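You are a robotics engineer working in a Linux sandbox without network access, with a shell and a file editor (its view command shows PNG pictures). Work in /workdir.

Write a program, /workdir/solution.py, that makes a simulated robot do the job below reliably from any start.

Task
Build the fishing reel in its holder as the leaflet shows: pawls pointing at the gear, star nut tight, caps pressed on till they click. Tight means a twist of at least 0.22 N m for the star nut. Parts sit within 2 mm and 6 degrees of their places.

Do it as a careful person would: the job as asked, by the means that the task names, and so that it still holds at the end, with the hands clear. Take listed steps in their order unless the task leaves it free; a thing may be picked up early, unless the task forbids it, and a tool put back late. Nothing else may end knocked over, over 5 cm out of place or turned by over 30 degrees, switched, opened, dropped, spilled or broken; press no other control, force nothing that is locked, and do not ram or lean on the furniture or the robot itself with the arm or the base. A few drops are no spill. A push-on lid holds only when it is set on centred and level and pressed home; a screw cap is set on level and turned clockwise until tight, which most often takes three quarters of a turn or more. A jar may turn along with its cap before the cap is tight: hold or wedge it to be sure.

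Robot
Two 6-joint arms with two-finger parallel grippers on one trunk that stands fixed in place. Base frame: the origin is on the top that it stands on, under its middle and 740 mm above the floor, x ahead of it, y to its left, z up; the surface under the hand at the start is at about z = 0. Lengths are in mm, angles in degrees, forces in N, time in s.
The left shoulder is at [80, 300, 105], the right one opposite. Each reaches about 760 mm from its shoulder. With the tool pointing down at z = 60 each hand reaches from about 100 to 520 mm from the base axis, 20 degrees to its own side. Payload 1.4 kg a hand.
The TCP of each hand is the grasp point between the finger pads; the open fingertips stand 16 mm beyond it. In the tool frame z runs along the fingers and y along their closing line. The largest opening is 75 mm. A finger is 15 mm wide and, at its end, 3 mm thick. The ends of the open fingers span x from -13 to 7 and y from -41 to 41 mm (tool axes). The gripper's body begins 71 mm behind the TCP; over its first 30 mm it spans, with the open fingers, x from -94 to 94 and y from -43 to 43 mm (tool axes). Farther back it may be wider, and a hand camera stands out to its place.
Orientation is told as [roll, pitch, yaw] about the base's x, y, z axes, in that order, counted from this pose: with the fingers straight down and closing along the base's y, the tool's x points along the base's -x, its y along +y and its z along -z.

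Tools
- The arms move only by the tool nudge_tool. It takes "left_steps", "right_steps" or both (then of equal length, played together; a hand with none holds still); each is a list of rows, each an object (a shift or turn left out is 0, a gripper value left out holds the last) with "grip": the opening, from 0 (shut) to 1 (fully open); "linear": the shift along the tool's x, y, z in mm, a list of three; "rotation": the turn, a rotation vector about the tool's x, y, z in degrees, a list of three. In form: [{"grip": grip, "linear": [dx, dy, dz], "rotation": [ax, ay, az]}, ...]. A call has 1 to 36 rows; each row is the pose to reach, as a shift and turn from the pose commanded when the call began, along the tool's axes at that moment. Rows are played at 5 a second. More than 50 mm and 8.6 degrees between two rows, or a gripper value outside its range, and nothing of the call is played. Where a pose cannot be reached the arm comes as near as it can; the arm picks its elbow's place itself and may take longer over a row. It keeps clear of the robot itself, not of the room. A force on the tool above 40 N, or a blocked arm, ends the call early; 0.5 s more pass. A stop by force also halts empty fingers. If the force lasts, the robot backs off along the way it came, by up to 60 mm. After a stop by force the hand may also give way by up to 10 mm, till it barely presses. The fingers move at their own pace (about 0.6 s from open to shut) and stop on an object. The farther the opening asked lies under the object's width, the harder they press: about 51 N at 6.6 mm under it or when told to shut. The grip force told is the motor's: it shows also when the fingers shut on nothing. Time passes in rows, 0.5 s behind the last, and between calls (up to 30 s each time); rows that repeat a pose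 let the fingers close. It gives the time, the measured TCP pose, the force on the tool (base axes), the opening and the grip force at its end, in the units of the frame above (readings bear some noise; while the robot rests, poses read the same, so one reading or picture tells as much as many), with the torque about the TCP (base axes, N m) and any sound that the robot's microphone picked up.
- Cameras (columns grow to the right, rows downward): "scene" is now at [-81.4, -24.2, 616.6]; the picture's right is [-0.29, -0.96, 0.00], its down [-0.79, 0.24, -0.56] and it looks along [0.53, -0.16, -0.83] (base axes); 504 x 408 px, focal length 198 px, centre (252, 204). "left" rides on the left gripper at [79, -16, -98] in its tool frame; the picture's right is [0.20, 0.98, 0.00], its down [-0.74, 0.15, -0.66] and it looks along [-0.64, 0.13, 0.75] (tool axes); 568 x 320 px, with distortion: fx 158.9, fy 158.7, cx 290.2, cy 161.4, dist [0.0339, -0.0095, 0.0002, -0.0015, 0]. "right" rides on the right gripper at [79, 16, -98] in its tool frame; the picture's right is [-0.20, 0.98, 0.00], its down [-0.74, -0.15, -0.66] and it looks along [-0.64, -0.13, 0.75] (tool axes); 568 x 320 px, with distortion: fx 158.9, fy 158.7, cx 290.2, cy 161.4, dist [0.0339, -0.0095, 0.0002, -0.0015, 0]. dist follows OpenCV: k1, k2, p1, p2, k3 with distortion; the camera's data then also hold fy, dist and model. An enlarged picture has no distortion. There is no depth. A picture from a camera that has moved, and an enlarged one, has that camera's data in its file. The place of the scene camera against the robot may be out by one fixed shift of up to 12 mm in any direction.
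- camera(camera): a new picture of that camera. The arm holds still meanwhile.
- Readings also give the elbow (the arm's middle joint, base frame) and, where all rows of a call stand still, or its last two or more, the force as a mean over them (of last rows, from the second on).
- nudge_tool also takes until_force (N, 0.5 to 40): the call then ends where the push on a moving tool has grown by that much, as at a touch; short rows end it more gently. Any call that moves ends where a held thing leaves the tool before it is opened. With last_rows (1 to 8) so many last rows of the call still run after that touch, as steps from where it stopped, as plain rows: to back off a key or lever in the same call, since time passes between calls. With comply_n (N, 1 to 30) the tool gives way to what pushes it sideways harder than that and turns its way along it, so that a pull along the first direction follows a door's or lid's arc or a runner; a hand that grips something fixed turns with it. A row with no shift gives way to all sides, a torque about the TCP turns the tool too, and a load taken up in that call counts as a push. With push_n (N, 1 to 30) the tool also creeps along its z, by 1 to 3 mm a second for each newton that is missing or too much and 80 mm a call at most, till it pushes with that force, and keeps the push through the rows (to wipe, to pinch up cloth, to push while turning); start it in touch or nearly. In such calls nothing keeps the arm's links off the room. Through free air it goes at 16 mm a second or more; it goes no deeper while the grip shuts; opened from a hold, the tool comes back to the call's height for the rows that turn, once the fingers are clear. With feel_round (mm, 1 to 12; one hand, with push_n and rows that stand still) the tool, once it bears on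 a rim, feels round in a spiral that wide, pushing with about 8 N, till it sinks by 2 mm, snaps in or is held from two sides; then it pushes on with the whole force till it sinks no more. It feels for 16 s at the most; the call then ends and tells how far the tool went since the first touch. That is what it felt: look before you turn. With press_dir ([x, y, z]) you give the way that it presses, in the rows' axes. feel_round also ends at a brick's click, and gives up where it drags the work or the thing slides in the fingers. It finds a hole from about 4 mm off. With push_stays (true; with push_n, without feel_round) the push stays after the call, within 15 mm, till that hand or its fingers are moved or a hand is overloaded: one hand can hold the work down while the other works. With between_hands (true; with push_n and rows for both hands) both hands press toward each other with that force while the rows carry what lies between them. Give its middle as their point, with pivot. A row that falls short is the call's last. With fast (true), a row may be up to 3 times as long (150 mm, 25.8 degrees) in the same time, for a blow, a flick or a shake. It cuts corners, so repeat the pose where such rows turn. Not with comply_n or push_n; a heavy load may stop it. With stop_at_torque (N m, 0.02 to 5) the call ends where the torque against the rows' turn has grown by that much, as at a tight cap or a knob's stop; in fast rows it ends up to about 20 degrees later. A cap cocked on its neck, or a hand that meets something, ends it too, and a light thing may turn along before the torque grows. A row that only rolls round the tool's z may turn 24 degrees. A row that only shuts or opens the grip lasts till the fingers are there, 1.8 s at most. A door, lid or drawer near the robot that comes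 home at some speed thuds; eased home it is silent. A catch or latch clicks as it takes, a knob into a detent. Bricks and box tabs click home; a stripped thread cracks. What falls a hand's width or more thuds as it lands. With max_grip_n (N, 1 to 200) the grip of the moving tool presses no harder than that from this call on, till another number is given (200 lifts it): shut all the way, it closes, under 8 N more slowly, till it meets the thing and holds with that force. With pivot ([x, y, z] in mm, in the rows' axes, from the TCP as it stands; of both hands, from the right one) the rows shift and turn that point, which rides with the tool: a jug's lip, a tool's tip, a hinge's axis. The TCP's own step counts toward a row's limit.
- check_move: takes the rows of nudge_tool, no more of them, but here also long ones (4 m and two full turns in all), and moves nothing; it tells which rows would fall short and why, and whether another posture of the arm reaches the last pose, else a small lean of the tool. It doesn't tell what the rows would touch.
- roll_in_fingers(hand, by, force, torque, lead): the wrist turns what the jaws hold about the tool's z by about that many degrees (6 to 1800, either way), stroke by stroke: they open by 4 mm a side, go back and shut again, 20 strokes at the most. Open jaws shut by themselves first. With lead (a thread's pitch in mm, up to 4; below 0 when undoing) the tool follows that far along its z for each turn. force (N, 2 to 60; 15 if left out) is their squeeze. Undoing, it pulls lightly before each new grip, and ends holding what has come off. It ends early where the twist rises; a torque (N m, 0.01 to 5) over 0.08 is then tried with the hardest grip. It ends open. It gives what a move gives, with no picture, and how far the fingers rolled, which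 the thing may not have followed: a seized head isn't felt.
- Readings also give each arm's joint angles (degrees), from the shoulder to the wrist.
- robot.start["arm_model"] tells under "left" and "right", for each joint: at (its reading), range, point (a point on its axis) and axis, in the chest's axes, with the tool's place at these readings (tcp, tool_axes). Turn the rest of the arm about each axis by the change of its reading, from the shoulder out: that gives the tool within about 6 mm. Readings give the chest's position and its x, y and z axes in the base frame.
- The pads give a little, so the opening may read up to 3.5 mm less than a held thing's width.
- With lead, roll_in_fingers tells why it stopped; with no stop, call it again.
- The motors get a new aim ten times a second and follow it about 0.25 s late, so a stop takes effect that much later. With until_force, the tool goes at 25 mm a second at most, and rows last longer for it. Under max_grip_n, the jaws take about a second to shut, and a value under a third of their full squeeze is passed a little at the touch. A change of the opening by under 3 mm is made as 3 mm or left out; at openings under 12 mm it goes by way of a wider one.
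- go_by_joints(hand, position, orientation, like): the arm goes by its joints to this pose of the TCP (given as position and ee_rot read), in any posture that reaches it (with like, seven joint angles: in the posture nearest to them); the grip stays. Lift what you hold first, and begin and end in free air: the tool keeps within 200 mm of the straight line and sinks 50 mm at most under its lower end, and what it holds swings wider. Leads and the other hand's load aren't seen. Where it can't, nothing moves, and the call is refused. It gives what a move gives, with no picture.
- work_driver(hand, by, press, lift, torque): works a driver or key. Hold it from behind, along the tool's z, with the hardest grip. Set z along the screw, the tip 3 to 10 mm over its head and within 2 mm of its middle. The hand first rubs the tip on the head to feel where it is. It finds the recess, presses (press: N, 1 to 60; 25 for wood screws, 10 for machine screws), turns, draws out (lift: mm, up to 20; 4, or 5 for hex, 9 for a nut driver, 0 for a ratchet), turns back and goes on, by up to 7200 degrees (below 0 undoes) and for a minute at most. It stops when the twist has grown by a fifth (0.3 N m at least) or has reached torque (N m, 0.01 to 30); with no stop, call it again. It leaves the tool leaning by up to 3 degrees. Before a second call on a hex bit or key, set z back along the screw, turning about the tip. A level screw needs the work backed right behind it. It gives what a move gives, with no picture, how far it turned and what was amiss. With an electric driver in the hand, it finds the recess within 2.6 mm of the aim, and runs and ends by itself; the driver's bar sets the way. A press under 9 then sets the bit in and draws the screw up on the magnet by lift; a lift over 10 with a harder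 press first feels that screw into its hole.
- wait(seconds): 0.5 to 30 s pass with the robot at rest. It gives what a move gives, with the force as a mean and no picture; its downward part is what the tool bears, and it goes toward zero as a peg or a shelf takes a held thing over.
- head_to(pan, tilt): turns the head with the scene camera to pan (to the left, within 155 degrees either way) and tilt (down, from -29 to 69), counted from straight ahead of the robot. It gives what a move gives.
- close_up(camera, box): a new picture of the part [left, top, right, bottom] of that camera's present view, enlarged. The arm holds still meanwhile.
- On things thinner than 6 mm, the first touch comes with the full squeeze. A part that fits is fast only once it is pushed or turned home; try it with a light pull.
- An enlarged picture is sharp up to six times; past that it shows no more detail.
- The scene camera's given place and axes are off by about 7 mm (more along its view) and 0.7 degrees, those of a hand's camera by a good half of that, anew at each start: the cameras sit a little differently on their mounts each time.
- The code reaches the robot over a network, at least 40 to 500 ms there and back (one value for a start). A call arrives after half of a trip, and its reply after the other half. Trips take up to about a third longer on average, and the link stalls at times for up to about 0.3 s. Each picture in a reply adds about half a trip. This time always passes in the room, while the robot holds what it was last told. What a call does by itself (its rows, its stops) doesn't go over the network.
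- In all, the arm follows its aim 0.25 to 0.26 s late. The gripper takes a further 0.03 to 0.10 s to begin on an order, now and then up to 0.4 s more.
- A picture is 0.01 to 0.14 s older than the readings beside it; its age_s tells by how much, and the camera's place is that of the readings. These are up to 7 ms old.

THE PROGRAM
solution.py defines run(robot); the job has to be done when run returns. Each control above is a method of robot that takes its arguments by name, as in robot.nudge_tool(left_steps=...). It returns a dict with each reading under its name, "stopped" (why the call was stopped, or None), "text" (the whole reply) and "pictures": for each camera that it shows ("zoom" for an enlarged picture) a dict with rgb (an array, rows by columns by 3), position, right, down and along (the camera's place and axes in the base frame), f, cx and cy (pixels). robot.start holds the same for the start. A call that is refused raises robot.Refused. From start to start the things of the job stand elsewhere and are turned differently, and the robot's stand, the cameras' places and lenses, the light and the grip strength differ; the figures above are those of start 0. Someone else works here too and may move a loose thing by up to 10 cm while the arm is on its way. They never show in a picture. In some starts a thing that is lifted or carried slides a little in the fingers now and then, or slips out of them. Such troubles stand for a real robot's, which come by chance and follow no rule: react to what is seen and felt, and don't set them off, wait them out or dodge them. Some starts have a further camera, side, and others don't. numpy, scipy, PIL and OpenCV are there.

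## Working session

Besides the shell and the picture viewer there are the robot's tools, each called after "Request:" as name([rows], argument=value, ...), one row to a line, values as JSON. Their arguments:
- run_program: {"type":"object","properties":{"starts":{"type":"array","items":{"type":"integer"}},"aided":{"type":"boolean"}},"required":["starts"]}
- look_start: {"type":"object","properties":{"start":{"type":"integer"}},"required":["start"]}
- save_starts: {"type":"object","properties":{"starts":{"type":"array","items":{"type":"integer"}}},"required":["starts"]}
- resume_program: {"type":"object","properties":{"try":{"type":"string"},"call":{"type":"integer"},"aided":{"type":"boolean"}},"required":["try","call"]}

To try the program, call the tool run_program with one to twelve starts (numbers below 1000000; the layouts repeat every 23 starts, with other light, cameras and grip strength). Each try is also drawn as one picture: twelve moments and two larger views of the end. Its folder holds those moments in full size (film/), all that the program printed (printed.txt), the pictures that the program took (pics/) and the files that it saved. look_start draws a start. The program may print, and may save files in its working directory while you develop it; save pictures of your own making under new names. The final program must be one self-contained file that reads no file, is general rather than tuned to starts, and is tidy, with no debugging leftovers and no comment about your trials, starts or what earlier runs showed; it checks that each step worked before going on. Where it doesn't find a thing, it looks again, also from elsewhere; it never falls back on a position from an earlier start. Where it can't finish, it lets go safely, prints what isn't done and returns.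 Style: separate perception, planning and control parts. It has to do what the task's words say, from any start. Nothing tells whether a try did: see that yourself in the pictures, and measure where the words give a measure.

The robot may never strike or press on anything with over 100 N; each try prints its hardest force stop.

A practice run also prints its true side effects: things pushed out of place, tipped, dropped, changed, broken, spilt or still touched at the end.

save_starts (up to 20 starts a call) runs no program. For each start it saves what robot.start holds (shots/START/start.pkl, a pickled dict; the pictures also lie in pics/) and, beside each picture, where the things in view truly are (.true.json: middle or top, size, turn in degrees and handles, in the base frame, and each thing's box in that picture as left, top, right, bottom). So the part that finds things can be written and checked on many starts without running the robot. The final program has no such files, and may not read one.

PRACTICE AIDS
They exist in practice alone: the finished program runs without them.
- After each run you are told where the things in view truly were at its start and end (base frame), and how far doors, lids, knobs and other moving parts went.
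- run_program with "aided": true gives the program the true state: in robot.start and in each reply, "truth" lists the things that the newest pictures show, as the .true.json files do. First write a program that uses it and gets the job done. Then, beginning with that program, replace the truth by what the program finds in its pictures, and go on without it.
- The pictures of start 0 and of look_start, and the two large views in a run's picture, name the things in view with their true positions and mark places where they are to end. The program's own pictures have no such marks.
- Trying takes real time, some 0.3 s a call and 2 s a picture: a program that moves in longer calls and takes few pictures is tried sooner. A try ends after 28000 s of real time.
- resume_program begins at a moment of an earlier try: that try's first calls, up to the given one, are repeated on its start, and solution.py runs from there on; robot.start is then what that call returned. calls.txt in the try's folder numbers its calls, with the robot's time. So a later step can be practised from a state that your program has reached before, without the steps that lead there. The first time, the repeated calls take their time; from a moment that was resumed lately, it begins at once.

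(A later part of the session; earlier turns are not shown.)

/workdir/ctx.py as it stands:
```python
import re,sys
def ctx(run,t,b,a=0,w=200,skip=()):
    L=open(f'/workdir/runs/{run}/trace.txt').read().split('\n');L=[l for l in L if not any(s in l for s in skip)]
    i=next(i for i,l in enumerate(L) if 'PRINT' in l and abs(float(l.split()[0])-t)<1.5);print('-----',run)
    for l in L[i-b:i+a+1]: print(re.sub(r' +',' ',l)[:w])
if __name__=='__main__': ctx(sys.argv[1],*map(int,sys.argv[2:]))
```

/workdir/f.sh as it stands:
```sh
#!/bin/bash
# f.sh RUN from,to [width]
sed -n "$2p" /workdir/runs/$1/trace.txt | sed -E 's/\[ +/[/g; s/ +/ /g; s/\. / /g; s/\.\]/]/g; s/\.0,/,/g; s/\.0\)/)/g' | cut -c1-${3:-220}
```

Request:
run_program(starts=[209,211,214,217,220,222,224,225,226,227,229,230], aided=true)

```text
start 209: the simulator could not run this start; take another

start 211: the program ran to its end; ended at 1530 s after 1386 calls; force stops 0; side effects: none; picture: runs/050_start211/film.png
truly, at the start (base frame, mm): reel back plate middle [785.0, 308.0, 49.0], turned -43.0 degrees; check pawl middle [471.0, 322.0, 5.0], turned 72.0 degrees; check pawl middle [480.0, 479.0, 5.0], turned 35.0 degrees; ratchet gear middle [610.0, 314.0, 5.0], turned -20.0 degrees; ball bearing middle [212.0, 318.0, 4.0], turned 120.0 degrees; line spool middle [134.0, 76.0, 29.0], turned 108.0 degrees; ball bearing middle [494.0, 33.0, 4.0], turned -143.0 degrees; cork washer middle [380.0, -3.0, 17.0], turned -151.0 degrees; pressure plate middle [218.0, 238.0, 4.0], turned 56.0 degrees; spacer sleeve middle [314.0, -176.0, 6.0], turned -171.0 degrees; reel handle middle [443.0, 54.0, 13.0], turned 82.0 degrees; reel handle middle [47.0, -107.0, 13.0], turned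 -55.0 degrees; line guard middle [264.0, 463.0, 21.0], turned -77.0 degrees; star nut middle [173.0, -49.0, 6.0], turned -139.0 degrees; spindle cap middle [218.0, -295.0, 7.0], turned -25.0 degrees; handle cap middle [662.0, 248.0, 7.0], turned -76.0 degrees
truly, at the end (base frame, mm): reel back plate middle [361.0, 164.0, 67.0], turned -136.0 degrees; check pawl middle [335.0, 145.0, 29.0], turned 44.0 degrees; check pawl middle [381.0, 188.0, 29.0], turned -135.0 degrees; ratchet gear middle [358.0, 167.0, 29.0], turned -51.0 degrees; line spool middle [357.0, 167.0, 64.0], turned 47.0 degrees; ball bearing middle [358.0, 167.0, 68.0], turned -129.0 degrees; cork washer middle [358.0, 166.0, 73.0], turned -154.0 degrees; pressure plate middle [358.0, 166.0, 79.0], turned 98.0 degrees; reel handle middle [385.0, 196.0, 72.0], turned 143.0 degrees; reel handle middle [330.0, 137.0, 72.0], turned -24.0 degrees; line guard middle [311.0, 216.0, 44.0], turned -137.0 degrees; star nut middle [358.0, 167.0, 100.0], turned 140.0 degrees; spindle cap middle [358.0, 167.0, 115.0], turned 124.0 degrees; handle cap middle [329.0, 137.0, 92.0], turned -89.0 degrees; handle cap middle [385.0, 197.0, 92.0], turned -165.0 degrees; leaflet middle [-171.0, -833.0, 133.0], turned -135.0 degrees
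1520 The reel is built.

start 214: the program ran to its end; ended at 577 s after 494 calls; force stops 0; side effects: none; picture: runs/050_start214/film.png
truly, at the start (base frame, mm): reel back plate middle [789.0, 315.0, 49.0], turned -47.0 degrees; check pawl middle [598.0, 294.0, 5.0], turned 11.0 degrees; ratchet gear middle [711.0, 413.0, 5.0], turned -67.0 degrees; ball bearing middle [469.0, 189.0, 4.0], turned 110.0 degrees; line spool middle [172.0, 192.0, 29.0], turned -115.0 degrees; ball bearing middle [534.0, 221.0, 4.0], turned -72.0 degrees; cork washer middle [193.0, -16.0, 17.0], turned -148.0 degrees; pressure plate middle [165.0, -93.0, 4.0], turned -107.0 degrees; spacer sleeve middle [88.0, -29.0, 6.0], turned -91.0 degrees; reel handle middle [325.0, 298.0, 13.0], turned 5.0 degrees; reel handle middle [316.0, -10.0, 13.0], turned 24.0 degrees; line guard middle [420.0, 260.0, 21.0], turned 2.0 degrees; star nut middle [220.0, -220.0, 6.0], turned -32.0 degrees; spindle cap middle [89.0, -180.0, 7.0], turned -81.0 degrees; handle cap middle [613.0, 227.0, 7.0], turned -149.0 degrees; handle cap middle [514.0, 144.0, 7.0], turned -72.0 degrees
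truly, at the end (base frame, mm): reel back plate middle [834.0, 355.0, 49.0], turned -47.0 degrees; check pawl middle [598.0, 294.0, 5.0], turned 11.0 degrees; ratchet gear middle [711.0, 413.0, 5.0], turned -67.0 degrees; ball bearing middle [469.0, 189.0, 4.0], turned 110.0 degrees; line spool middle [172.0, 192.0, 29.0], turned -115.0 degrees; ball bearing middle [534.0, 221.0, 4.0], turned -72.0 degrees; cork washer middle [193.0, -16.0, 17.0], turned -148.0 degrees; pressure plate middle [165.0, -93.0, 4.0], turned -107.0 degrees; spacer sleeve middle [88.0, -29.0, 6.0], turned -91.0 degrees; reel handle middle [325.0, 298.0, 13.0], turned 5.0 degrees; reel handle middle [316.0, -10.0, 13.0], turned 24.0 degrees; line guard middle [420.0, 260.0, 21.0], turned 2.0 degrees; star nut middle [220.0, -220.0, 6.0], turned -32.0 degrees; spindle cap middle [89.0, -180.0, 7.0], turned -81.0 degrees; handle cap middle [613.0, 227.0, 7.0], turned -149.0 degrees; handle cap middle [514.0, 144.0, 7.0], turned -72.0 degrees
105 Once more: the back plate isn't where it was
124 Once more: the back plate can't be brought to its place
139 Once more: the back plate can't be brought to its place
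154 Once more: the back plate can't be brought to its place
169 Once more: the back plate can't be brought to its place
185 Once more: the back plate can't be brought to its place
201 Once more: the back plate can't be brought to its place
217 Once more: the back plate can't be brought to its place
232 Once more: the back plate can't be brought to its place
248 Once more: the back plate can't be brought to its place
264 Once more: the back plate can't be brought to its place
280 Once more: the back plate can't be brought to its place
295 Once more: the back plate can't be brought to its place
311 Once more: the back plate can't be brought to its place
327 Once more: the back plate can't be brought to its place
343 Once more: the back plate can't be brought to its place
359 Once more: the back plate can't be brought to its place
374 Once more: the back plate can't be brought to its place
392 Once more: the back plate can't be brought to its place
408 Once more: the back plate can't be brought to its place
424 Once more: the back plate can't be brought to its place
440 Once more: the back plate can't be brought to its place
456 Once more: the back plate can't be brought to its place
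472 Once more: the back plate can't be brought to its place
488 Once more: the back plate can't be brought to its place
504 Once more: the back plate can't be brought to its place
520 Once more: the back plate can't be brought to its place
536 Once more: the back plate can't be brought to its place
552 Once more: the back plate can't be brought to its place
568 Once more: the back plate can't be brought to its place
568 Stopped: the back plate isn't fitted. Not done: back plate, pawl, pawl, gear, bearing, spool, bearing, cork washer, pressure plate, sleeve, star nut, spindle cap, handle, handle, handle cap, handle cap, line guard

start 217: the program ran to its end; ended at 1919 s after 1306 calls; force stops 0; side effects: none; picture: runs/050_start217/film.png
truly, at the start (base frame, mm): reel back plate middle [289.0, 393.0, 49.0], turned 110.0 degrees; check pawl middle [403.0, 592.0, 5.0], turned -135.0 degrees; ratchet gear middle [668.0, 274.0, 5.0], turned 112.0 degrees; ball bearing middle [524.0, 406.0, 4.0], turned 43.0 degrees; line spool middle [197.0, 113.0, 29.0], turned 45.0 degrees; ball bearing middle [700.0, 450.0, 4.0], turned 68.0 degrees; pressure plate middle [251.0, -5.0, 4.0], turned 45.0 degrees; reel handle middle [341.0, 30.0, 13.0], turned -22.0 degrees; line guard middle [742.0, 413.0, 21.0], turned -97.0 degrees; handle cap middle [629.0, 379.0, 7.0], turned -168.0 degrees; handle cap middle [526.0, 165.0, 7.0], turned 5.0 degrees; reel grease box middle [325.0, -325.0, 30.0], turned -137.0 degrees; leaflet middle [586.0, -19.0, 133.0], turned -133.0 degrees; washer rest middle [383.0, 91.0, 8.0], turned -147.0 degrees
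truly, at the end (base frame, mm): reel back plate middle [359.0, 235.0, 67.0], turned -136.0 degrees; check pawl middle [379.0, 260.0, 29.0], turned -135.0 degrees; ratchet gear middle [356.0, 238.0, 30.0], turned 111.0 degrees; ball bearing middle [357.0, 238.0, 38.0], turned 27.0 degrees; line spool middle [357.0, 238.0, 65.0], turned 65.0 degrees; ball bearing middle [357.0, 238.0, 68.0], turned 48.0 degrees; pressure plate middle [357.0, 238.0, 79.0], turned 76.0 degrees; reel handle middle [340.0, 201.0, 73.0], turned -76.0 degrees; line guard middle [309.0, 286.0, 44.0], turned -136.0 degrees; handle cap middle [339.0, 201.0, 92.0], turned -179.0 degrees; handle cap middle [374.0, 275.0, 92.0], turned 26.0 degrees; leaflet middle [-171.0, -763.0, 133.0], turned -135.0 degrees; lantern hood middle [-361.0, -474.0, 18.0], turned -135.0 degrees; wire guard middle [-410.0, -622.0, 48.0], turned -135.0 degrees
161 Once more: the pawl isn't where it was
178 Once more: the pawl isn't where it was
1907 The reel is built.

start 220: the program ran to its end; ended at 2141 s after 1559 calls; force stops 0; side effects: none; picture: runs/050_start220/film.png
truly, at the start (base frame, mm): reel back plate middle [480.0, 312.0, 49.0], turned 85.0 degrees; check pawl middle [375.0, 457.0, 5.0], turned -159.0 degrees; check pawl middle [559.0, 425.0, 5.0], turned 122.0 degrees; ratchet gear middle [562.0, 525.0, 5.0], turned 127.0 degrees; ball bearing middle [291.0, 416.0, 4.0], turned 134.0 degrees; line spool middle [234.0, 265.0, 29.0], turned 137.0 degrees; ball bearing middle [414.0, 491.0, 4.0], turned -98.0 degrees; cork washer middle [308.0, -49.0, 17.0], turned -155.0 degrees; pressure plate middle [295.0, 49.0, 4.0], turned -174.0 degrees; spacer sleeve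 middle [7.0, -219.0, 6.0], turned 41.0 degrees; reel handle middle [365.0, -83.0, 13.0], turned -167.0 degrees; reel handle middle [82.0, 111.0, 13.0], turned 58.0 degrees; line guard middle [355.0, 524.0, 21.0], turned 110.0 degrees; star nut middle [137.0, 143.0, 6.0], turned -131.0 degrees; spindle cap middle [144.0, -197.0, 7.0], turned -91.0 degrees; handle cap middle [602.0, 114.0, 7.0], turned -92.0 degrees
truly, at the end (base frame, mm): reel back plate middle [359.0, 164.0, 67.0], turned -136.0 degrees; check pawl middle [333.0, 146.0, 29.0], turned 58.0 degrees; check pawl middle [378.0, 189.0, 29.0], turned -137.0 degrees; ratchet gear middle [357.0, 167.0, 30.0], turned 66.0 degrees; ball bearing middle [356.0, 167.0, 68.0], turned 86.0 degrees; line spool middle [357.0, 167.0, 65.0], turned 86.0 degrees; ball bearing middle [357.0, 167.0, 38.0], turned -145.0 degrees; pressure plate middle [356.0, 167.0, 79.0], turned -143.0 degrees; reel handle middle [359.0, 207.0, 73.0], turned -173.0 degrees; line guard middle [309.0, 215.0, 44.0], turned 44.0 degrees; star nut middle [356.0, 167.0, 101.0], turned -135.0 degrees; spindle cap middle [356.0, 167.0, 115.0], turned -106.0 degrees; handle cap middle [354.0, 126.0, 92.0], turned -97.0 degrees; handle cap middle [359.0, 208.0, 92.0], turned -86.0 degrees; leaflet middle [-171.0, -833.0, 133.0], turned -135.0 degrees; reel grease box middle [325.0, -396.0, 30.0], turned -137.0 degrees
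1052 Once more: the sleeve isn't where it was
2130 The reel is built.

start 222: the program ran to its end; ended at 1546 s after 1415 calls; force stops 0; side effects: none; picture: runs/050_start222/film.png
truly, at the start (base frame, mm): reel back plate middle [258.0, -54.0, 49.0], turned 128.0 degrees; check pawl middle [208.0, -197.0, 5.0], turned 35.0 degrees; check pawl middle [66.0, -62.0, 5.0], turned 102.0 degrees; ratchet gear middle [257.0, 126.0, 5.0], turned 138.0 degrees; ball bearing middle [156.0, 177.0, 4.0], turned -78.0 degrees; line spool middle [345.0, -383.0, 29.0], turned 36.0 degrees; ball bearing middle [204.0, 211.0, 4.0], turned 71.0 degrees; cork washer middle [597.0, -292.0, 17.0], turned -63.0 degrees; pressure plate middle [540.0, -113.0, 4.0], turned -140.0 degrees; spacer sleeve middle [518.0, -477.0, 6.0], turned 75.0 degrees; reel handle middle [807.0, -388.0, 13.0], turned 93.0 degrees; line guard middle [264.0, -317.0, 21.0], turned -64.0 degrees; star nut middle [545.0, -349.0, 6.0], turned -165.0 degrees; spindle cap middle [740.0, -485.0, 7.0], turned 51.0 degrees; handle cap middle [338.0, 88.0, 7.0], turned -114.0 degrees; handle cap middle [420.0, -1.0, 7.0], turned -26.0 degrees
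truly, at the end (base frame, mm): reel back plate middle [403.0, -205.0, 67.0], turned -46.0 degrees; ratchet gear middle [400.0, -208.0, 29.0], turned 83.0 degrees; line spool middle [400.0, -208.0, 64.0], turned -42.0 degrees; ball bearing middle [400.0, -208.0, 38.0], turned 1.0 degrees; cork washer middle [400.0, -207.0, 74.0], turned -62.0 degrees; pressure plate middle [400.0, -208.0, 79.0], turned -173.0 degrees; reel handle middle [370.0, -180.0, 72.0], turned 116.0 degrees; line guard middle [351.0, -255.0, 44.0], turned -46.0 degrees; star nut middle [400.0, -208.0, 100.0], turned 113.0 degrees; spindle cap middle [400.0, -208.0, 115.0], turned 68.0 degrees; handle cap middle [430.0, -235.0, 92.0], turned -142.0 degrees; handle cap middle [370.0, -180.0, 92.0], turned -52.0 degrees
1537 The reel is built.

start 224: the program ran to its end; ended at 5276 s after 5167 calls; force stops 0; side effects: none; picture: runs/050_start224/film.png
truly, at the start (base frame, mm): reel back plate middle [267.0, -90.0, 49.0], turned -20.0 degrees; ratchet gear middle [168.0, 108.0, 5.0], turned 164.0 degrees; ball bearing middle [152.0, 31.0, 4.0], turned 111.0 degrees; line spool middle [341.0, -381.0, 29.0], turned -139.0 degrees; ball bearing middle [276.0, 85.0, 4.0], turned 60.0 degrees; cork washer middle [625.0, -220.0, 17.0], turned -44.0 degrees; pressure plate middle [468.0, -107.0, 4.0], turned -153.0 degrees; spacer sleeve middle [634.0, -322.0, 6.0], turned 24.0 degrees; reel handle middle [714.0, -305.0, 13.0], turned -157.0 degrees; line guard middle [145.0, -199.0, 21.0], turned 165.0 degrees; handle cap middle [414.0, 150.0, 7.0], turned 140.0 degrees; handle cap middle [444.0, 24.0, 7.0], turned 166.0 degrees; sea line box middle [354.0,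 354.0, 55.0], turned -37.0 degrees; washer rest middle [625.0, -220.0, 8.0], turned -44.0 degrees; leaflet middle [628.0, 30.0, 133.0], turned -45.0 degrees
truly, at the end (base frame, mm): 
ck plate doesn't show
897 Once more: the back plate doesn't show
934 Once more: the back plate doesn't show
971 Once more: the back plate doesn't show
1009 Once more: the back plate doesn't show
1047 Once more: the back plate doesn't show
1085 Once more: the back plate doesn't show
1121 Once more: the back plate doesn't show
1159 Once more: the back plate doesn't show
1194 Once more: the back plate doesn't show
1233 Once more: the back plate doesn't show
1270 Once more: the back plate doesn't show
1308 Once more: the back plate doesn't show
1346 Once more: the back plate doesn't show
1383 Once more: the back plate doesn't show
1420 Once more: the back plate doesn't show
1457 Once more: the back plate doesn't show
1495 Once more: the back plate doesn't show
2162 Once more: the spindle cap isn't where it was
2170 Once more: the spindle cap isn't where it was
2178 Once more: the spindle cap isn't where it was
2187 Once more: the spindle cap isn't where it was
2194 Once more: the spindle cap isn't where it was
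2229 Once more: the spindle cap isn't where it was
2238 Once more: the spindle cap isn't where it was
2358 Once more: the spindle cap won't go on
2450 Once more: the handle isn't where it was
2459 Once more: the handle isn't where it was
2496 Once more: the handle isn't where it was
2504 Once more: the handle isn't where it was
2572 Once more: the handle isn't where it was
2586 Once more: the handle isn't where it was
2685 Once more: the handle won't go on
2807 Once more: the handle won't go on
2920 Once more: the handle won't go on
3037 Once more: the handle won't go on
3154 Once more: the handle won't go on
3270 Once more: the handle won't go on
3411 Once more: the handle isn't on its seat
3422 Once more: the handle isn't where it was
3596 Once more: the handle won't go on
3718 Once more: the handle won't go on
3836 Once more: the handle won't go on
3859 Once more: the handle isn't where it was
3970 Once more: the handle won't go on
4080 Once more: the handle won't go on
4193 Once more: the handle won't go on
4307 Once more: the handle won't go on
4426 Once more: the handle won't go on
4548 Once more: the handle won't go on
4659 Once more: the handle won't go on
4788 Once more: the handle won't go on
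4903 Once more: the handle won't go on
5018 Once more: the handle won't go on
5134 Once more: the handle won't go on
5251 Once more: the handle won't go on
5251 Stopped: the handle isn't fitted. Not done: handle, handle, handle cap, handle cap, line guard

start 225: the program ran to its end; ended at 2258 s after 1505 calls; force stops 1, the hardest at 45 N; side effects: none; picture: runs/050_start225/film.png
truly, at the start (base frame, mm): reel back plate middle [247.0, -50.0, 49.0], turned -45.0 degrees; ratchet gear middle [311.0, 157.0, 5.0], turned 108.0 degrees; line spool middle [304.0, -324.0, 29.0], turned -6.0 degrees; ball bearing middle [364.0, -76.0, 4.0], turned -73.0 degrees; cork washer middle [553.0, -268.0, 17.0], turned -22.0 degrees; pressure plate middle [559.0, -575.0, 4.0], turned 113.0 degrees; spacer sleeve middle [435.0, -362.0, 6.0], turned -123.0 degrees; reel handle middle [663.0, -247.0, 13.0], turned 66.0 degrees; reel handle middle [626.0, -418.0, 13.0], turned 170.0 degrees; line guard middle [364.0, 116.0, 21.0], turned 108.0 degrees; star nut middle [645.0, -343.0, 6.0], turned -41.0 degrees; spindle cap middle [823.0, -376.0, 7.0], turned -57.0 degrees; handle cap middle [430.0, 51.0, 7.0], turned -30.0 degrees; handle cap middle [515.0, -113.0, 7.0], turned -88.0 degrees; sea line box middle [354.0, 353.0, 55.0], turned -37.0 degrees; washer rest middle [553.0, -268.0, 8.0], turned -22.0 degrees
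truly, at the end (base frame, mm): reel back plate middle [402.0, -205.0, 67.0], turned -46.0 degrees; ratchet gear middle [399.0, -208.0, 29.0], turned 61.0 degrees; line spool middle [399.0, -208.0, 64.0], turned -50.0 degrees; reel handle middle [425.0, -239.0, 72.0], turned 14.0 degrees; line guard middle [350.0, -255.0, 44.0], turned 134.0 degrees; spindle cap middle [399.0, -208.0, 115.0], turned -25.0 degrees; handle cap middle [372.0, -176.0, 92.0], turned -50.0 degrees; handle cap middle [425.0, -240.0, 92.0], turned -94.0 degrees; sea line box middle [354.0, 353.0, 55.0], turned -37.0 degrees
878 Once more: the pressure plate isn't between the fingers
1602 Once more: the arm was stopped on its way
2245 The reel is built.

start 226: the program ran to its end; ended at 1589 s after 1473 calls; force stops 0; side effects: none; picture: runs/050_start226/film.png
truly, at the start (base frame, mm): reel back plate middle [211.0, 384.0, 49.0], turned -23.0 degrees; check pawl middle [428.0, 377.0, 5.0], turned 57.0 degrees; ratchet gear middle [528.0, 458.0, 5.0], turned 28.0 degrees; ball bearing middle [521.0, 330.0, 4.0], turned 11.0 degrees; line spool middle [178.0, 169.0, 29.0], turned 48.0 degrees; cork washer middle [264.0, 74.0, 17.0], turned -147.0 degrees; pressure plate middle [253.0, -156.0, 4.0], turned -92.0 degrees; spacer sleeve middle [89.0, -86.0, 6.0], turned 112.0 degrees; reel handle middle [419.0, 126.0, 13.0], turned -121.0 degrees; reel handle middle [387.0, 90.0, 13.0], turned -172.0 degrees; line guard middle [299.0, 536.0, 21.0], turned 147.0 degrees; star nut middle [165.0, 18.0, 6.0], turned -86.0 degrees; handle cap middle [553.0, 281.0, 7.0], turned -177.0 degrees; handle cap middle [485.0, 237.0, 7.0], turned 173.0 degrees; reel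 grease box middle [325.0, -325.0, 30.0], turned -137.0 degrees; washer rest middle [264.0, 74.0, 8.0], turned -147.0 degrees
truly, at the end (base frame, mm): reel back plate middle [359.0, 235.0, 67.0], turned -136.0 degrees; check pawl middle [334.0, 216.0, 29.0], turned 47.0 degrees; ratchet gear middle [356.0, 238.0, 29.0], turned -5.0 degrees; ball bearing middle [356.0, 238.0, 38.0], turned -10.0 degrees; line spool middle [356.0, 238.0, 64.0], turned 50.0 degrees; pressure plate middle [357.0, 238.0, 79.0], turned -61.0 degrees; reel handle middle [330.0, 207.0, 72.0], turned 154.0 degrees; reel handle middle [383.0, 269.0, 72.0], turned -105.0 degrees; line guard middle [309.0, 286.0, 44.0], turned 45.0 degrees; star nut middle [356.0, 238.0, 100.0], turned -98.0 degrees; handle cap middle [330.0, 207.0, 92.0], turned 143.0 degrees; handle cap middle [383.0, 269.0, 92.0], turned 134.0 degrees; leaflet middle [-171.0, -763.0, 133.0], turned -135.0 degrees; lantern hood middle [-361.0, -474.0, 18.0], turned -135.0 degrees; reel grease box middle [325.0, -325.0, 30.0], turned -137.0 degrees
248 Once more: the pawl isn't between the fingers
251 Once more: the pawl isn't where it was
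268 Once more: the tipped pawl 90 isn't where it was
301 Once more: the pawl isn't between the fingers
1580 The reel is built.

start 227: the program ran to its end; ended at 1669 s after 1415 calls; force stops 0; side effects: none; picture: runs/050_start227/film.png
truly, at the start (base frame, mm): reel back plate middle [228.0, -49.0, 49.0], turned -40.0 degrees; ratchet gear middle [321.0, 212.0, 5.0], turned 134.0 degrees; ball bearing middle [415.0, -12.0, 4.0], turned 173.0 degrees; line spool middle [278.0, -343.0, 29.0], turned 136.0 degrees; cork washer middle [578.0, -173.0, 17.0], turned -45.0 degrees; pressure plate middle [625.0, -294.0, 4.0], turned -134.0 degrees; spacer sleeve middle [344.0, -451.0, 6.0], turned -116.0 degrees; reel handle middle [525.0, -335.0, 13.0], turned -172.0 degrees; reel handle middle [546.0, -286.0, 13.0], turned 42.0 degrees; line guard middle [170.0, -226.0, 21.0], turned 43.0 degrees; spindle cap middle [790.0, -351.0, 7.0], turned 123.0 degrees; handle cap middle [373.0, 93.0, 7.0], turned -55.0 degrees; sea line box middle [354.0, 354.0, 55.0], turned -37.0 degrees; washer rest middle [578.0, -173.0, 8.0], turned -45.0 degrees; leaflet middle [635.0, 27.0, 133.0], turned -45.0 degrees
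truly, at the end (base frame, mm): reel back plate middle [403.0, -205.0, 67.0], turned -46.0 degrees; ratchet gear middle [400.0, -207.0, 30.0], turned 67.0 degrees; ball bearing middle [400.0, -208.0, 38.0], turned 157.0 degrees; line spool middle [400.0, -207.0, 65.0], turned 155.0 degrees; cork washer middle [400.0, -207.0, 74.0], turned -45.0 degrees; pressure plate middle [400.0, -208.0, 79.0], turned -121.0 degrees; reel handle middle [363.0, -190.0, 73.0], turned 31.0 degrees; line guard middle [351.0, -255.0, 44.0], turned 134.0 degrees; spindle cap middle [400.0, -208.0, 115.0], turned 124.0 degrees; handle cap middle [437.0, -225.0, 92.0], turned -95.0 degrees
111 Once more: the pawl isn't where it was
1660 The reel is built.

start 229: the program ran to its end; ended at 1851 s after 1666 calls; force stops 0; side effects: none; picture: runs/050_start229/film.png
truly, at the start (base frame, mm): reel back plate middle [302.0, 340.0, 49.0], turned -84.0 degrees; check pawl middle [330.0, 529.0, 5.0], turned -107.0 degrees; ratchet gear middle [363.0, 645.0, 5.0], turned 172.0 degrees; ball bearing middle [527.0, 392.0, 4.0], turned 0.0 degrees; line spool middle [132.0, 89.0, 29.0], turned 65.0 degrees; ball bearing middle [182.0, 559.0, 4.0], turned 90.0 degrees; cork washer middle [444.0, 16.0, 17.0], turned -58.0 degrees; pressure plate middle [419.0, 138.0, 4.0], turned -128.0 degrees; reel handle middle [186.0, -313.0, 13.0], turned 122.0 degrees; reel handle middle [551.0, -235.0, 13.0], turned 171.0 degrees; line guard middle [209.0, 225.0, 21.0], turned -105.0 degrees; star nut middle [332.0, -81.0, 6.0], turned 111.0 degrees; spindle cap middle [337.0, -173.0, 7.0], turned -18.0 degrees; handle cap middle [484.0, 382.0, 7.0], turned -121.0 degrees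; handle cap middle [483.0, 246.0, 7.0], turned -84.0 degrees; leaflet middle [616.0, 122.0, 133.0], turned -89.0 degrees
truly, at the end (base frame, mm): reel back plate middle [289.0, 120.0, 67.0], turned -91.0 degrees; check pawl middle [285.0, 89.0, 29.0], turned 89.0 degrees; ratchet gear middle [285.0, 121.0, 30.0], turned 90.0 degrees; ball bearing middle [285.0, 120.0, 68.0], turned -30.0 degrees; line spool middle [285.0, 120.0, 65.0], turned 110.0 degrees; cork washer middle [285.0, 120.0, 74.0], turned -74.0 degrees; pressure plate middle [285.0, 120.0, 79.0], turned -143.0 degrees; line guard middle [217.0, 120.0, 44.0], turned 89.0 degrees; star nut middle [285.0, 120.0, 101.0], turned 90.0 degrees; handle cap middle [271.0, 159.0, 92.0], turned -175.0 degrees; handle cap middle [300.0, 82.0, 92.0], turned -49.0 degrees; lantern hood middle [280.0, -890.0, 18.0], turned -90.0 degrees
1579 Once more: the handle isn't where it was
1840 The reel is built.

start 230: the program ran to its end; ended at 1950 s after 1546 calls; force stops 0; side effects: none; picture: runs/050_start230/film.png
truly, at the start (base frame, mm): reel back plate middle [184.0, -76.0, 49.0], turned 140.0 degrees; ratchet gear middle [70.0, 152.0, 5.0], turned 41.0 degrees; ball bearing middle [520.0, -95.0, 4.0], turned 180.0 degrees; line spool middle [628.0, -484.0, 29.0], turned 125.0 degrees; ball bearing middle [349.0, -14.0, 4.0], turned -120.0 degrees; cork washer middle [633.0, -281.0, 17.0], turned -59.0 degrees; pressure plate middle [353.0, -442.0, 4.0], turned 97.0 degrees; spacer sleeve middle [815.0, -326.0, 6.0], turned -22.0 degrees; reel handle middle [764.0, -285.0, 13.0], turned 85.0 degrees; reel handle middle [571.0, -165.0, 13.0], turned -42.0 degrees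; line guard middle [391.0, -70.0, 21.0], turned 149.0 degrees; star nut middle [455.0, -388.0, 6.0], turned 153.0 degrees; spindle cap middle [687.0, -345.0, 7.0], turned 49.0 degrees; handle cap middle [493.0, -63.0, 7.0], turned 124.0 degrees; sea line box middle [354.0, 354.0, 55.0], turned -37.0 degrees; washer rest middle [633.0, -281.0, 8.0], turned -59.0 degrees
truly, at the end (base frame, mm): reel back plate middle [402.0, -205.0, 67.0], turned -46.0 degrees; ball bearing middle [400.0, -208.0, 68.0], turned 164.0 degrees; line spool middle [400.0, -208.0, 65.0], turned 154.0 degrees; ball bearing middle [400.0, -208.0, 38.0], turned -151.0 degrees; cork washer middle [400.0, -208.0, 74.0], turned -46.0 degrees; spacer sleeve middle [400.0, -208.0, 89.0], turned -101.0 degrees; reel handle middle [436.0, -226.0, 72.0], turned 79.0 degrees; reel handle middle [363.0, -190.0, 73.0], turned -65.0 degrees; line guard middle [351.0, -256.0, 44.0], turned 134.0 degrees; spindle cap middle [400.0, -208.0, 115.0], turned 53.0 degrees; handle cap middle [436.0, -226.0, 92.0], turned 113.0 degrees; sea line box middle [354.0, 354.0, 55.0], turned -37.0 degrees
431 Once more: the gear slipped out of the fingers
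987 Once more: the sleeve isn't where it was
1939 The reel is built.
```

```bash
cd /workdir; head -12 runs/050_start224/printed.txt; grep "==== FIT" runs/050_start224/trace.txt | tr -s ' ' | cut -c1-60 | tr '\n' ';'; echo; T=$(grep -m1 "doesn't show" runs/050_start224/printed.txt | cut -d' ' -f1); python3 ctx.py 050_start224 $T 45 12 190 | grep -v "TEXT stops"
```

```text
684 Once more: the pressure plate can't be reached this way
689 Once more: the pressure plate isn't where it was
716 Once more: the back plate doesn't show
751 Once more: the back plate doesn't show
787 Once more: the back plate doesn't show
824 Once more: the back plate doesn't show
860 Once more: the back plate doesn't show
897 Once more: the back plate doesn't show
934 Once more: the back plate doesn't show
971 Once more: the back plate doesn't show
1009 Once more: the back plate doesn't show
1047 Once more: the back plate doesn't show
 101.3 ==== FIT 0 back plate call 101 cpu 59; 139.5 ==== FIT 1 pawl call 141 cpu 63; 190.8 ==== FIT 2 pawl call 194 cpu 68; 322.4 ==== FIT 3 gear call 293 cpu 79; 370.4 ==== FIT 4 bearing call 339 cpu 85; 467.1 ==== FIT 1 pawl call 419 cpu 92; 467.1 ==== FIT 2 pawl call 422 cpu 94; 467.1 ==== FIT 5 spool call 425 cpu 95; 525.4 ==== FIT 6 bearing call 473 cpu 100; 620.3 ==== FIT 7 cork washer call 553 cpu 106; 664.1 ==== FIT 8 pressure plate call 595 cpu 110;1556.0 ==== FIT 9 sleeve call 1368 cpu 220;1672.7 ==== FIT 10 star nut call 1497 cpu 242;2105.4 ==== FIT 11 spindle cap call 1805 cpu 281;2411.6 ==== FIT 12 handle call 2129 cpu 317;
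----- 050_start224
 688.6 follow #229 pressure plate FAIL 0.19 199 tool [0. 0. 0.] [0. 0. 0.] thing [0. 0.] 0.00
 688.6 round #230 [] err [-0.2 -0.4 -0.9 -3.8 1.3 -5. -1. 11.4 5.7]
 688.6 PRINT Once more: the pressure plate isn't where it was
 688.6 travel right [[389, -145, 144]]
 688.6 TRUTH reel back plate (401.0, -207.0, 67.0) -45.00
 688.6 TRUTH check pawl (420.0, -232.0, 29.0) 135.00
 688.6 TRUTH check pawl (376.0, -187.0, 29.0) -44.00
 688.6 TRUTH ratchet gear (398.0, -209.0, 30.0) 89.00
 688.6 TRUTH ball bearing (399.0, -210.0, 38.0) 51.00
 688.6 TRUTH line spool (399.0, -209.0, 65.0) 160.00
 688.6 TRUTH ball bearing (398.0, -210.0, 68.0) 15.00 tilt 2
 688.6 TRUTH cork washer (399.0, -209.0, 74.0) -40.00 tilt 1
 691.4 follow #231 holder FAIL 0.34 266 tool [0. 0. 0.] [0. 0. 0.] thing [0. 0.] 0.00
 691.4 follow #232 handle cap FAIL 0.19 25 tool [0. 0. 0.] [0. 0. 0.] thing [0. 0.] 0.00
 691.4 follow #233 washer rest FAIL 0.17 135 tool [0. 0. 0.] [0. 0. 0.] thing [0. 0.] 0.00
 691.4 round #234 ['pressure plate 0.43 [ 564.5 -103.9]'] err [-0.2 -0.4 -0.9 -3.8 1.3 -5. -1. 11.4 5.7]
 691.4 plan pressure plate ('right', 1.3, 24)
 691.4 travel right [[531, -116, 78]]
 694.9 follow #235 holder FAIL 0.00 0 tool [0. 0. 0.] [0. 0. 0.] thing [0. 0.] 0.00
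 694.9 follow #236 pressure plate ok 0.68 243 tool [ 6.6 2.7 -8.2] [-0.1 0.6 -0. ] thing [-9.9 -4.1] 0.00
 694.9 round #237 ['pressure plate 0.43 [ 554.6 -108. ]'] err [-0.2 -0. -0.8 -3.7 1.4 -4.9 6.6 14.1 1.8]
 696.8 plan pressure plate ('right', 0.7, 17)
 696.8 PICK right pressure plate [ 554.6 -108. 0. ] r 530 way 7 lean 17 spare 6.00
 696.8 travel right [[551, -109, 35]]
 698.7 follow #238 pressure plate ok 0.71 489 tool [ 2.4 -0.6 -1.4] [-0.3 0.6 -0.1] thing [-2.5 0.9] -0.00
 699.9 slide [-1.4 2.5 -5.9] miss [-2.8 -1.1 -6.7] 1.10 F [5.2 1.2 0.3] tip z 5.38
 699.9 follow #239 pressure plate ok 0.70 462 tool [ 0.3 0.2 -1.2] [-0.2 0.4 -0. ] thing [0.1 0. ] 0.00
 701.5 slide [2.3 0.7 7.8] miss [-2.4 -3.8 -6. ] 1.10 F [3.4 0.3 0.9] tip z 6.06
 702.5 slide [2.2 3.6 6. ] miss [-0.5 0. -2.5] 0.20 F [-0.9 0.3 -0.2] tip z 9.55
 703.5 slide [ 0.5 -0.1 -5.6] miss [ 1.6 -0.3 4.3] 0.20 F [2. 0.8 0.8] tip z 8.22
 705.1 slide [ -1.5 0.3 -10.7] miss [ 0.2 -0.1 5.9] 0.50 F [1.1 1.6 3.4] tip z 3.36
 705.1 felt 3.31
 707.5 closed 32.80 53.80
 707.5 TRUTH pressure plate (520.0, -128.0, 15.0) -151.00
 708.9 slide [ 0. 0. 12.] miss [-1.7 -0.7 -0.3] 0.30 F [ 0.5 1.3 -0.8] load z 11.73
 708.9 held #240 pressure plate 0.69 gap 32.80 d [ 0.9 0. -0.1] [ 0.1 -1.3 0.1] wide 0.70
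 708.9 travel right [[550, -109, 70], [272, -242, 149], [401, -208, 149]]
 708.9 TRUTH pressure plate (371.0, -226.0, 135.0) -164.00 tilt 1
 716.0 held #241 pressure plate 0.63 gap 32.80 d [-0.1 -0. 0. ] [ 0. -0.2 -0. ] wide 0.64
 716.0 follow #242 holder FAIL 0.27 288 tool [0. 0. 0.] [0. 0. 0.] thing [0. 0.] 0.00
 716.0 follow #243 holder FAIL ASTRAY 0.36 334 tool [0. 0. 0.] [0. 0. 0.] thing [0. 0.] 0.00
 716.0 follow #244 holder FAIL 0.27 288 tool [0. 0. 0.] [0. 0. 0.] thing [0. 0.] 0.00
 716.0 follow #245 holder FAIL ASTRAY 0.36 334 tool [0. 0. 0.] [0. 0. 0.] thing [0. 0.] 0.00
 716.0 follow #246 back plate FAIL 0.15 385 tool [0. 0. 0.] [0. 0. 0.] thing [0. 0.] 0.00
 716.0 follow #247 back plate FAIL 0.10 443 tool [0. 0. 0.] [0. 0. 0.] thing [0. 0.] 0.00
 716.0 PRINT Once more: the back plate doesn't show
 716.0 TRUTH pressure plate (371.0, -226.0, 147.0) -164.00 tilt 1
 718.9 slide [ 0. 0. 12.] miss [-0.2 0.2 -0.3] 0.30 F [-1. -0.5 -1.5] load z 142.52
 718.9 SET_DOWN right [240. 30. 0.]
 718.9 travel right [[272, -243, 160], [240, 29, 36]]
 718.9 TRUTH pressure plate (216.0, 6.0, 21.0) -119.00 tilt 2
 724.4 held #248 pressure plate 0.74 gap 32.80 d [-0. 0. 0.] [-0.1 -0. 0. ] wide 0.74
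 724.4 TRUTH pressure plate (212.0, 3.0, 7.0) -119.00 tilt 2
 726.0 slide [ -2.5 -0.9 -13.2] miss [-1.3 -1.5 -2.1] 0.50 F [-0.5 -0.3 0.8] load z 3.95
 726.0 TRUTH pressure plate (212.0, 4.0, 5.0) -119.00 tilt 2
 727.0 slide [ 1.2 1.4 -3.4] miss [ 0.3 -1.4 1.3] 0.50 F [-0.6 0.9 2.7] load z 1.86
 728.0 slide [-0.3 1.3 -3.4] miss [-0.9 -0.9 3.2] 0.40 F [0.9 0.6 3. ] load z 1.76
 729.0 TRUTH pressure plate (212.0, 4.0, 4.0) -119.00
```

View /workdir/runs/050_start224/film.png

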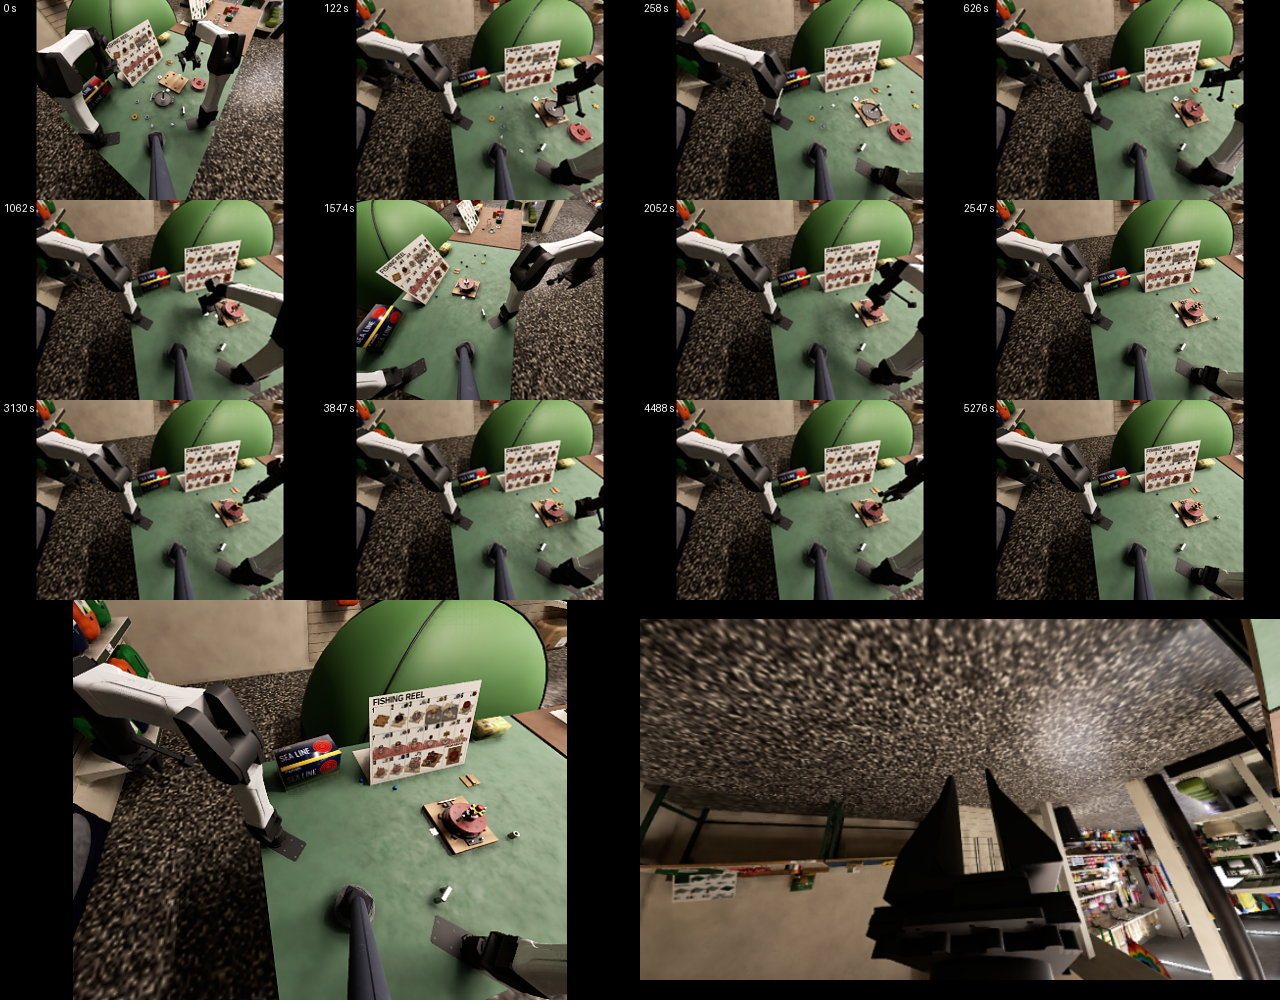

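```bash
cd /workdir && ./f.sh 050_start224 655,689 190 | grep -v "TEXT stops" | head -70
```

```text
 630.9 follow #205 cork washer ok 0.54 284 tool [0 -0.4 -0 ] [-0 -0 -0] thing [-0 0.3] 0.00
 632.1 slide [-0.6 1.9 -7.6] miss [-0.3 -0.7 1.7] 0.20 F [1.5 0.7 0.6] tip z 18.71
 633.1 slide [0.3 0.7 -5.7] miss [-0.8 0.1 -0.5] 0.20 F [-2.5 -1 0.7] tip z 12.46
 633.1 TRUTH cork washer (626, -219, 17) -44.00
 635.1 closed 33.20 11.90
 635.1 TRUTH cork washer (625, -219, 25) -44.00
 636.5 slide [0 0 12] miss [-0.3 -0.2 -3.6] 0.20 F [-2.6 0 -0.7] load z 23.45
 636.5 held #206 cork washer 0.52 gap 33.20 d [-1.1 -0.3 -0.2] [0.8 -0.3 0.8] wide 0.52
 636.5 travel right [[272, -242, 143], [393, -210, 143]]
 636.5 TRUTH cork washer (398, -211, 133) -44.00 tilt 1
 643.0 held #207 cork washer 0.53 gap 33.20 d [-0.1 0 0 ] [-0.1 -0.2 0 ] wide 0.55
 643.0 follow #208 holder ok 0.64 237 tool [-0.4 -1.5 -0.4] [-0.2 0 -0 ] thing [0 0] -0.00
 643.0 follow #209 back plate ok 0.61 330 tool [0.1 -0.1 -0.4] [0.1 -0.1 -0 ] thing [0.1 -0.1] 0.40
 643.0 follow #210 back plate ok 0.74 422 tool [0 -0.1 -0.2] [0 -0 0] thing [0.5 0.3] -0.20
 643.0 TRUTH cork washer (399, -210, 124) -44.00
 645.1 slide [0.3 3.1 -7.7] miss [0.4 -1.8 -1 ] 0.20 F [-0.4 -0.4 1 ] load z 122.00
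 645.1 held #211 cork washer 0.53 gap 33.20 d [0 -0 0] [0 -0.1 0 ] wide 0.53
 645.1 follow #212 holder ok 0.66 246 tool [0.1 -0.1 0.2] [0 -0.1 -0 ] thing [-0 0] 0.10
 645.1 follow #213 back plate ok 0.62 319 tool [0 0 -0.1] [0 -0.1 -0 ] thing [-0.3 -0.2] 0.00
 645.1 follow #214 back plate ok 0.69 466 tool [0 -0 -0.1] [0 -0 -0] thing [0.3 0.2] 0.10
 645.1 TRUTH cork washer (399, -208, 118) -44.00
 646.8 slide [-0.4 1.9 -3.5] miss [0.3 -0.2 -2.5] 0.20 F [-0.1 -0.5 -0.3] load z 116.02
 646.8 held #215 cork washer 0.52 gap 33.20 d [0.1 -0.1 -0 ] [0.2 0.1 -0 ] wide 0.53
 646.8 follow #216 holder ok 0.66 252 tool [-0 0.1 0.1] [0 -0 0] thing [-0 -0.1] -0.10
 646.8 follow #217 back plate ok 0.57 342 tool [0 0 -0.1] [0 -0 -0] thing [-0.4 -0.3] -0.10
 646.8 follow #218 back plate ok 0.68 626 tool [0 -0 0] [0 0 0] thing [0 0.1] -0.00
 646.8 TRUTH cork washer (397, -208, 122) -44.00
 648.6 slide [-0.6 -0.1 1.9] miss [-1 -0.8 1.7] 0.20 F [0.9 1.2 -0.4] load z 119.65
 648.6 TRUTH cork washer (397, -208, 121) -44.00
 649.6 slide [1 0.8 -1.6] miss [-0.6 -0.1 1.3] 0.20 F [-3 -0.9 -0.6] load z 119.35
 649.6 TRUTH cork washer (399, -208, 120) -44.00
 650.6 slide [0.6 0.1 -1.3] miss [1.3 -0.6 -0 ] 0.30 F [-1.4 0.3 -0.2] load z 117.98
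 650.6 TRUTH cork washer (397, -208, 119) -44.00
 651.6 slide [-1.3 0.7 0 ] miss [-0.9 0.5 -1.4] 0.10 F [-0.5 -0.5 -0.6] load z 116.59
 651.6 TRUTH cork washer (398, -208, 112) -44.00 tilt 1
```

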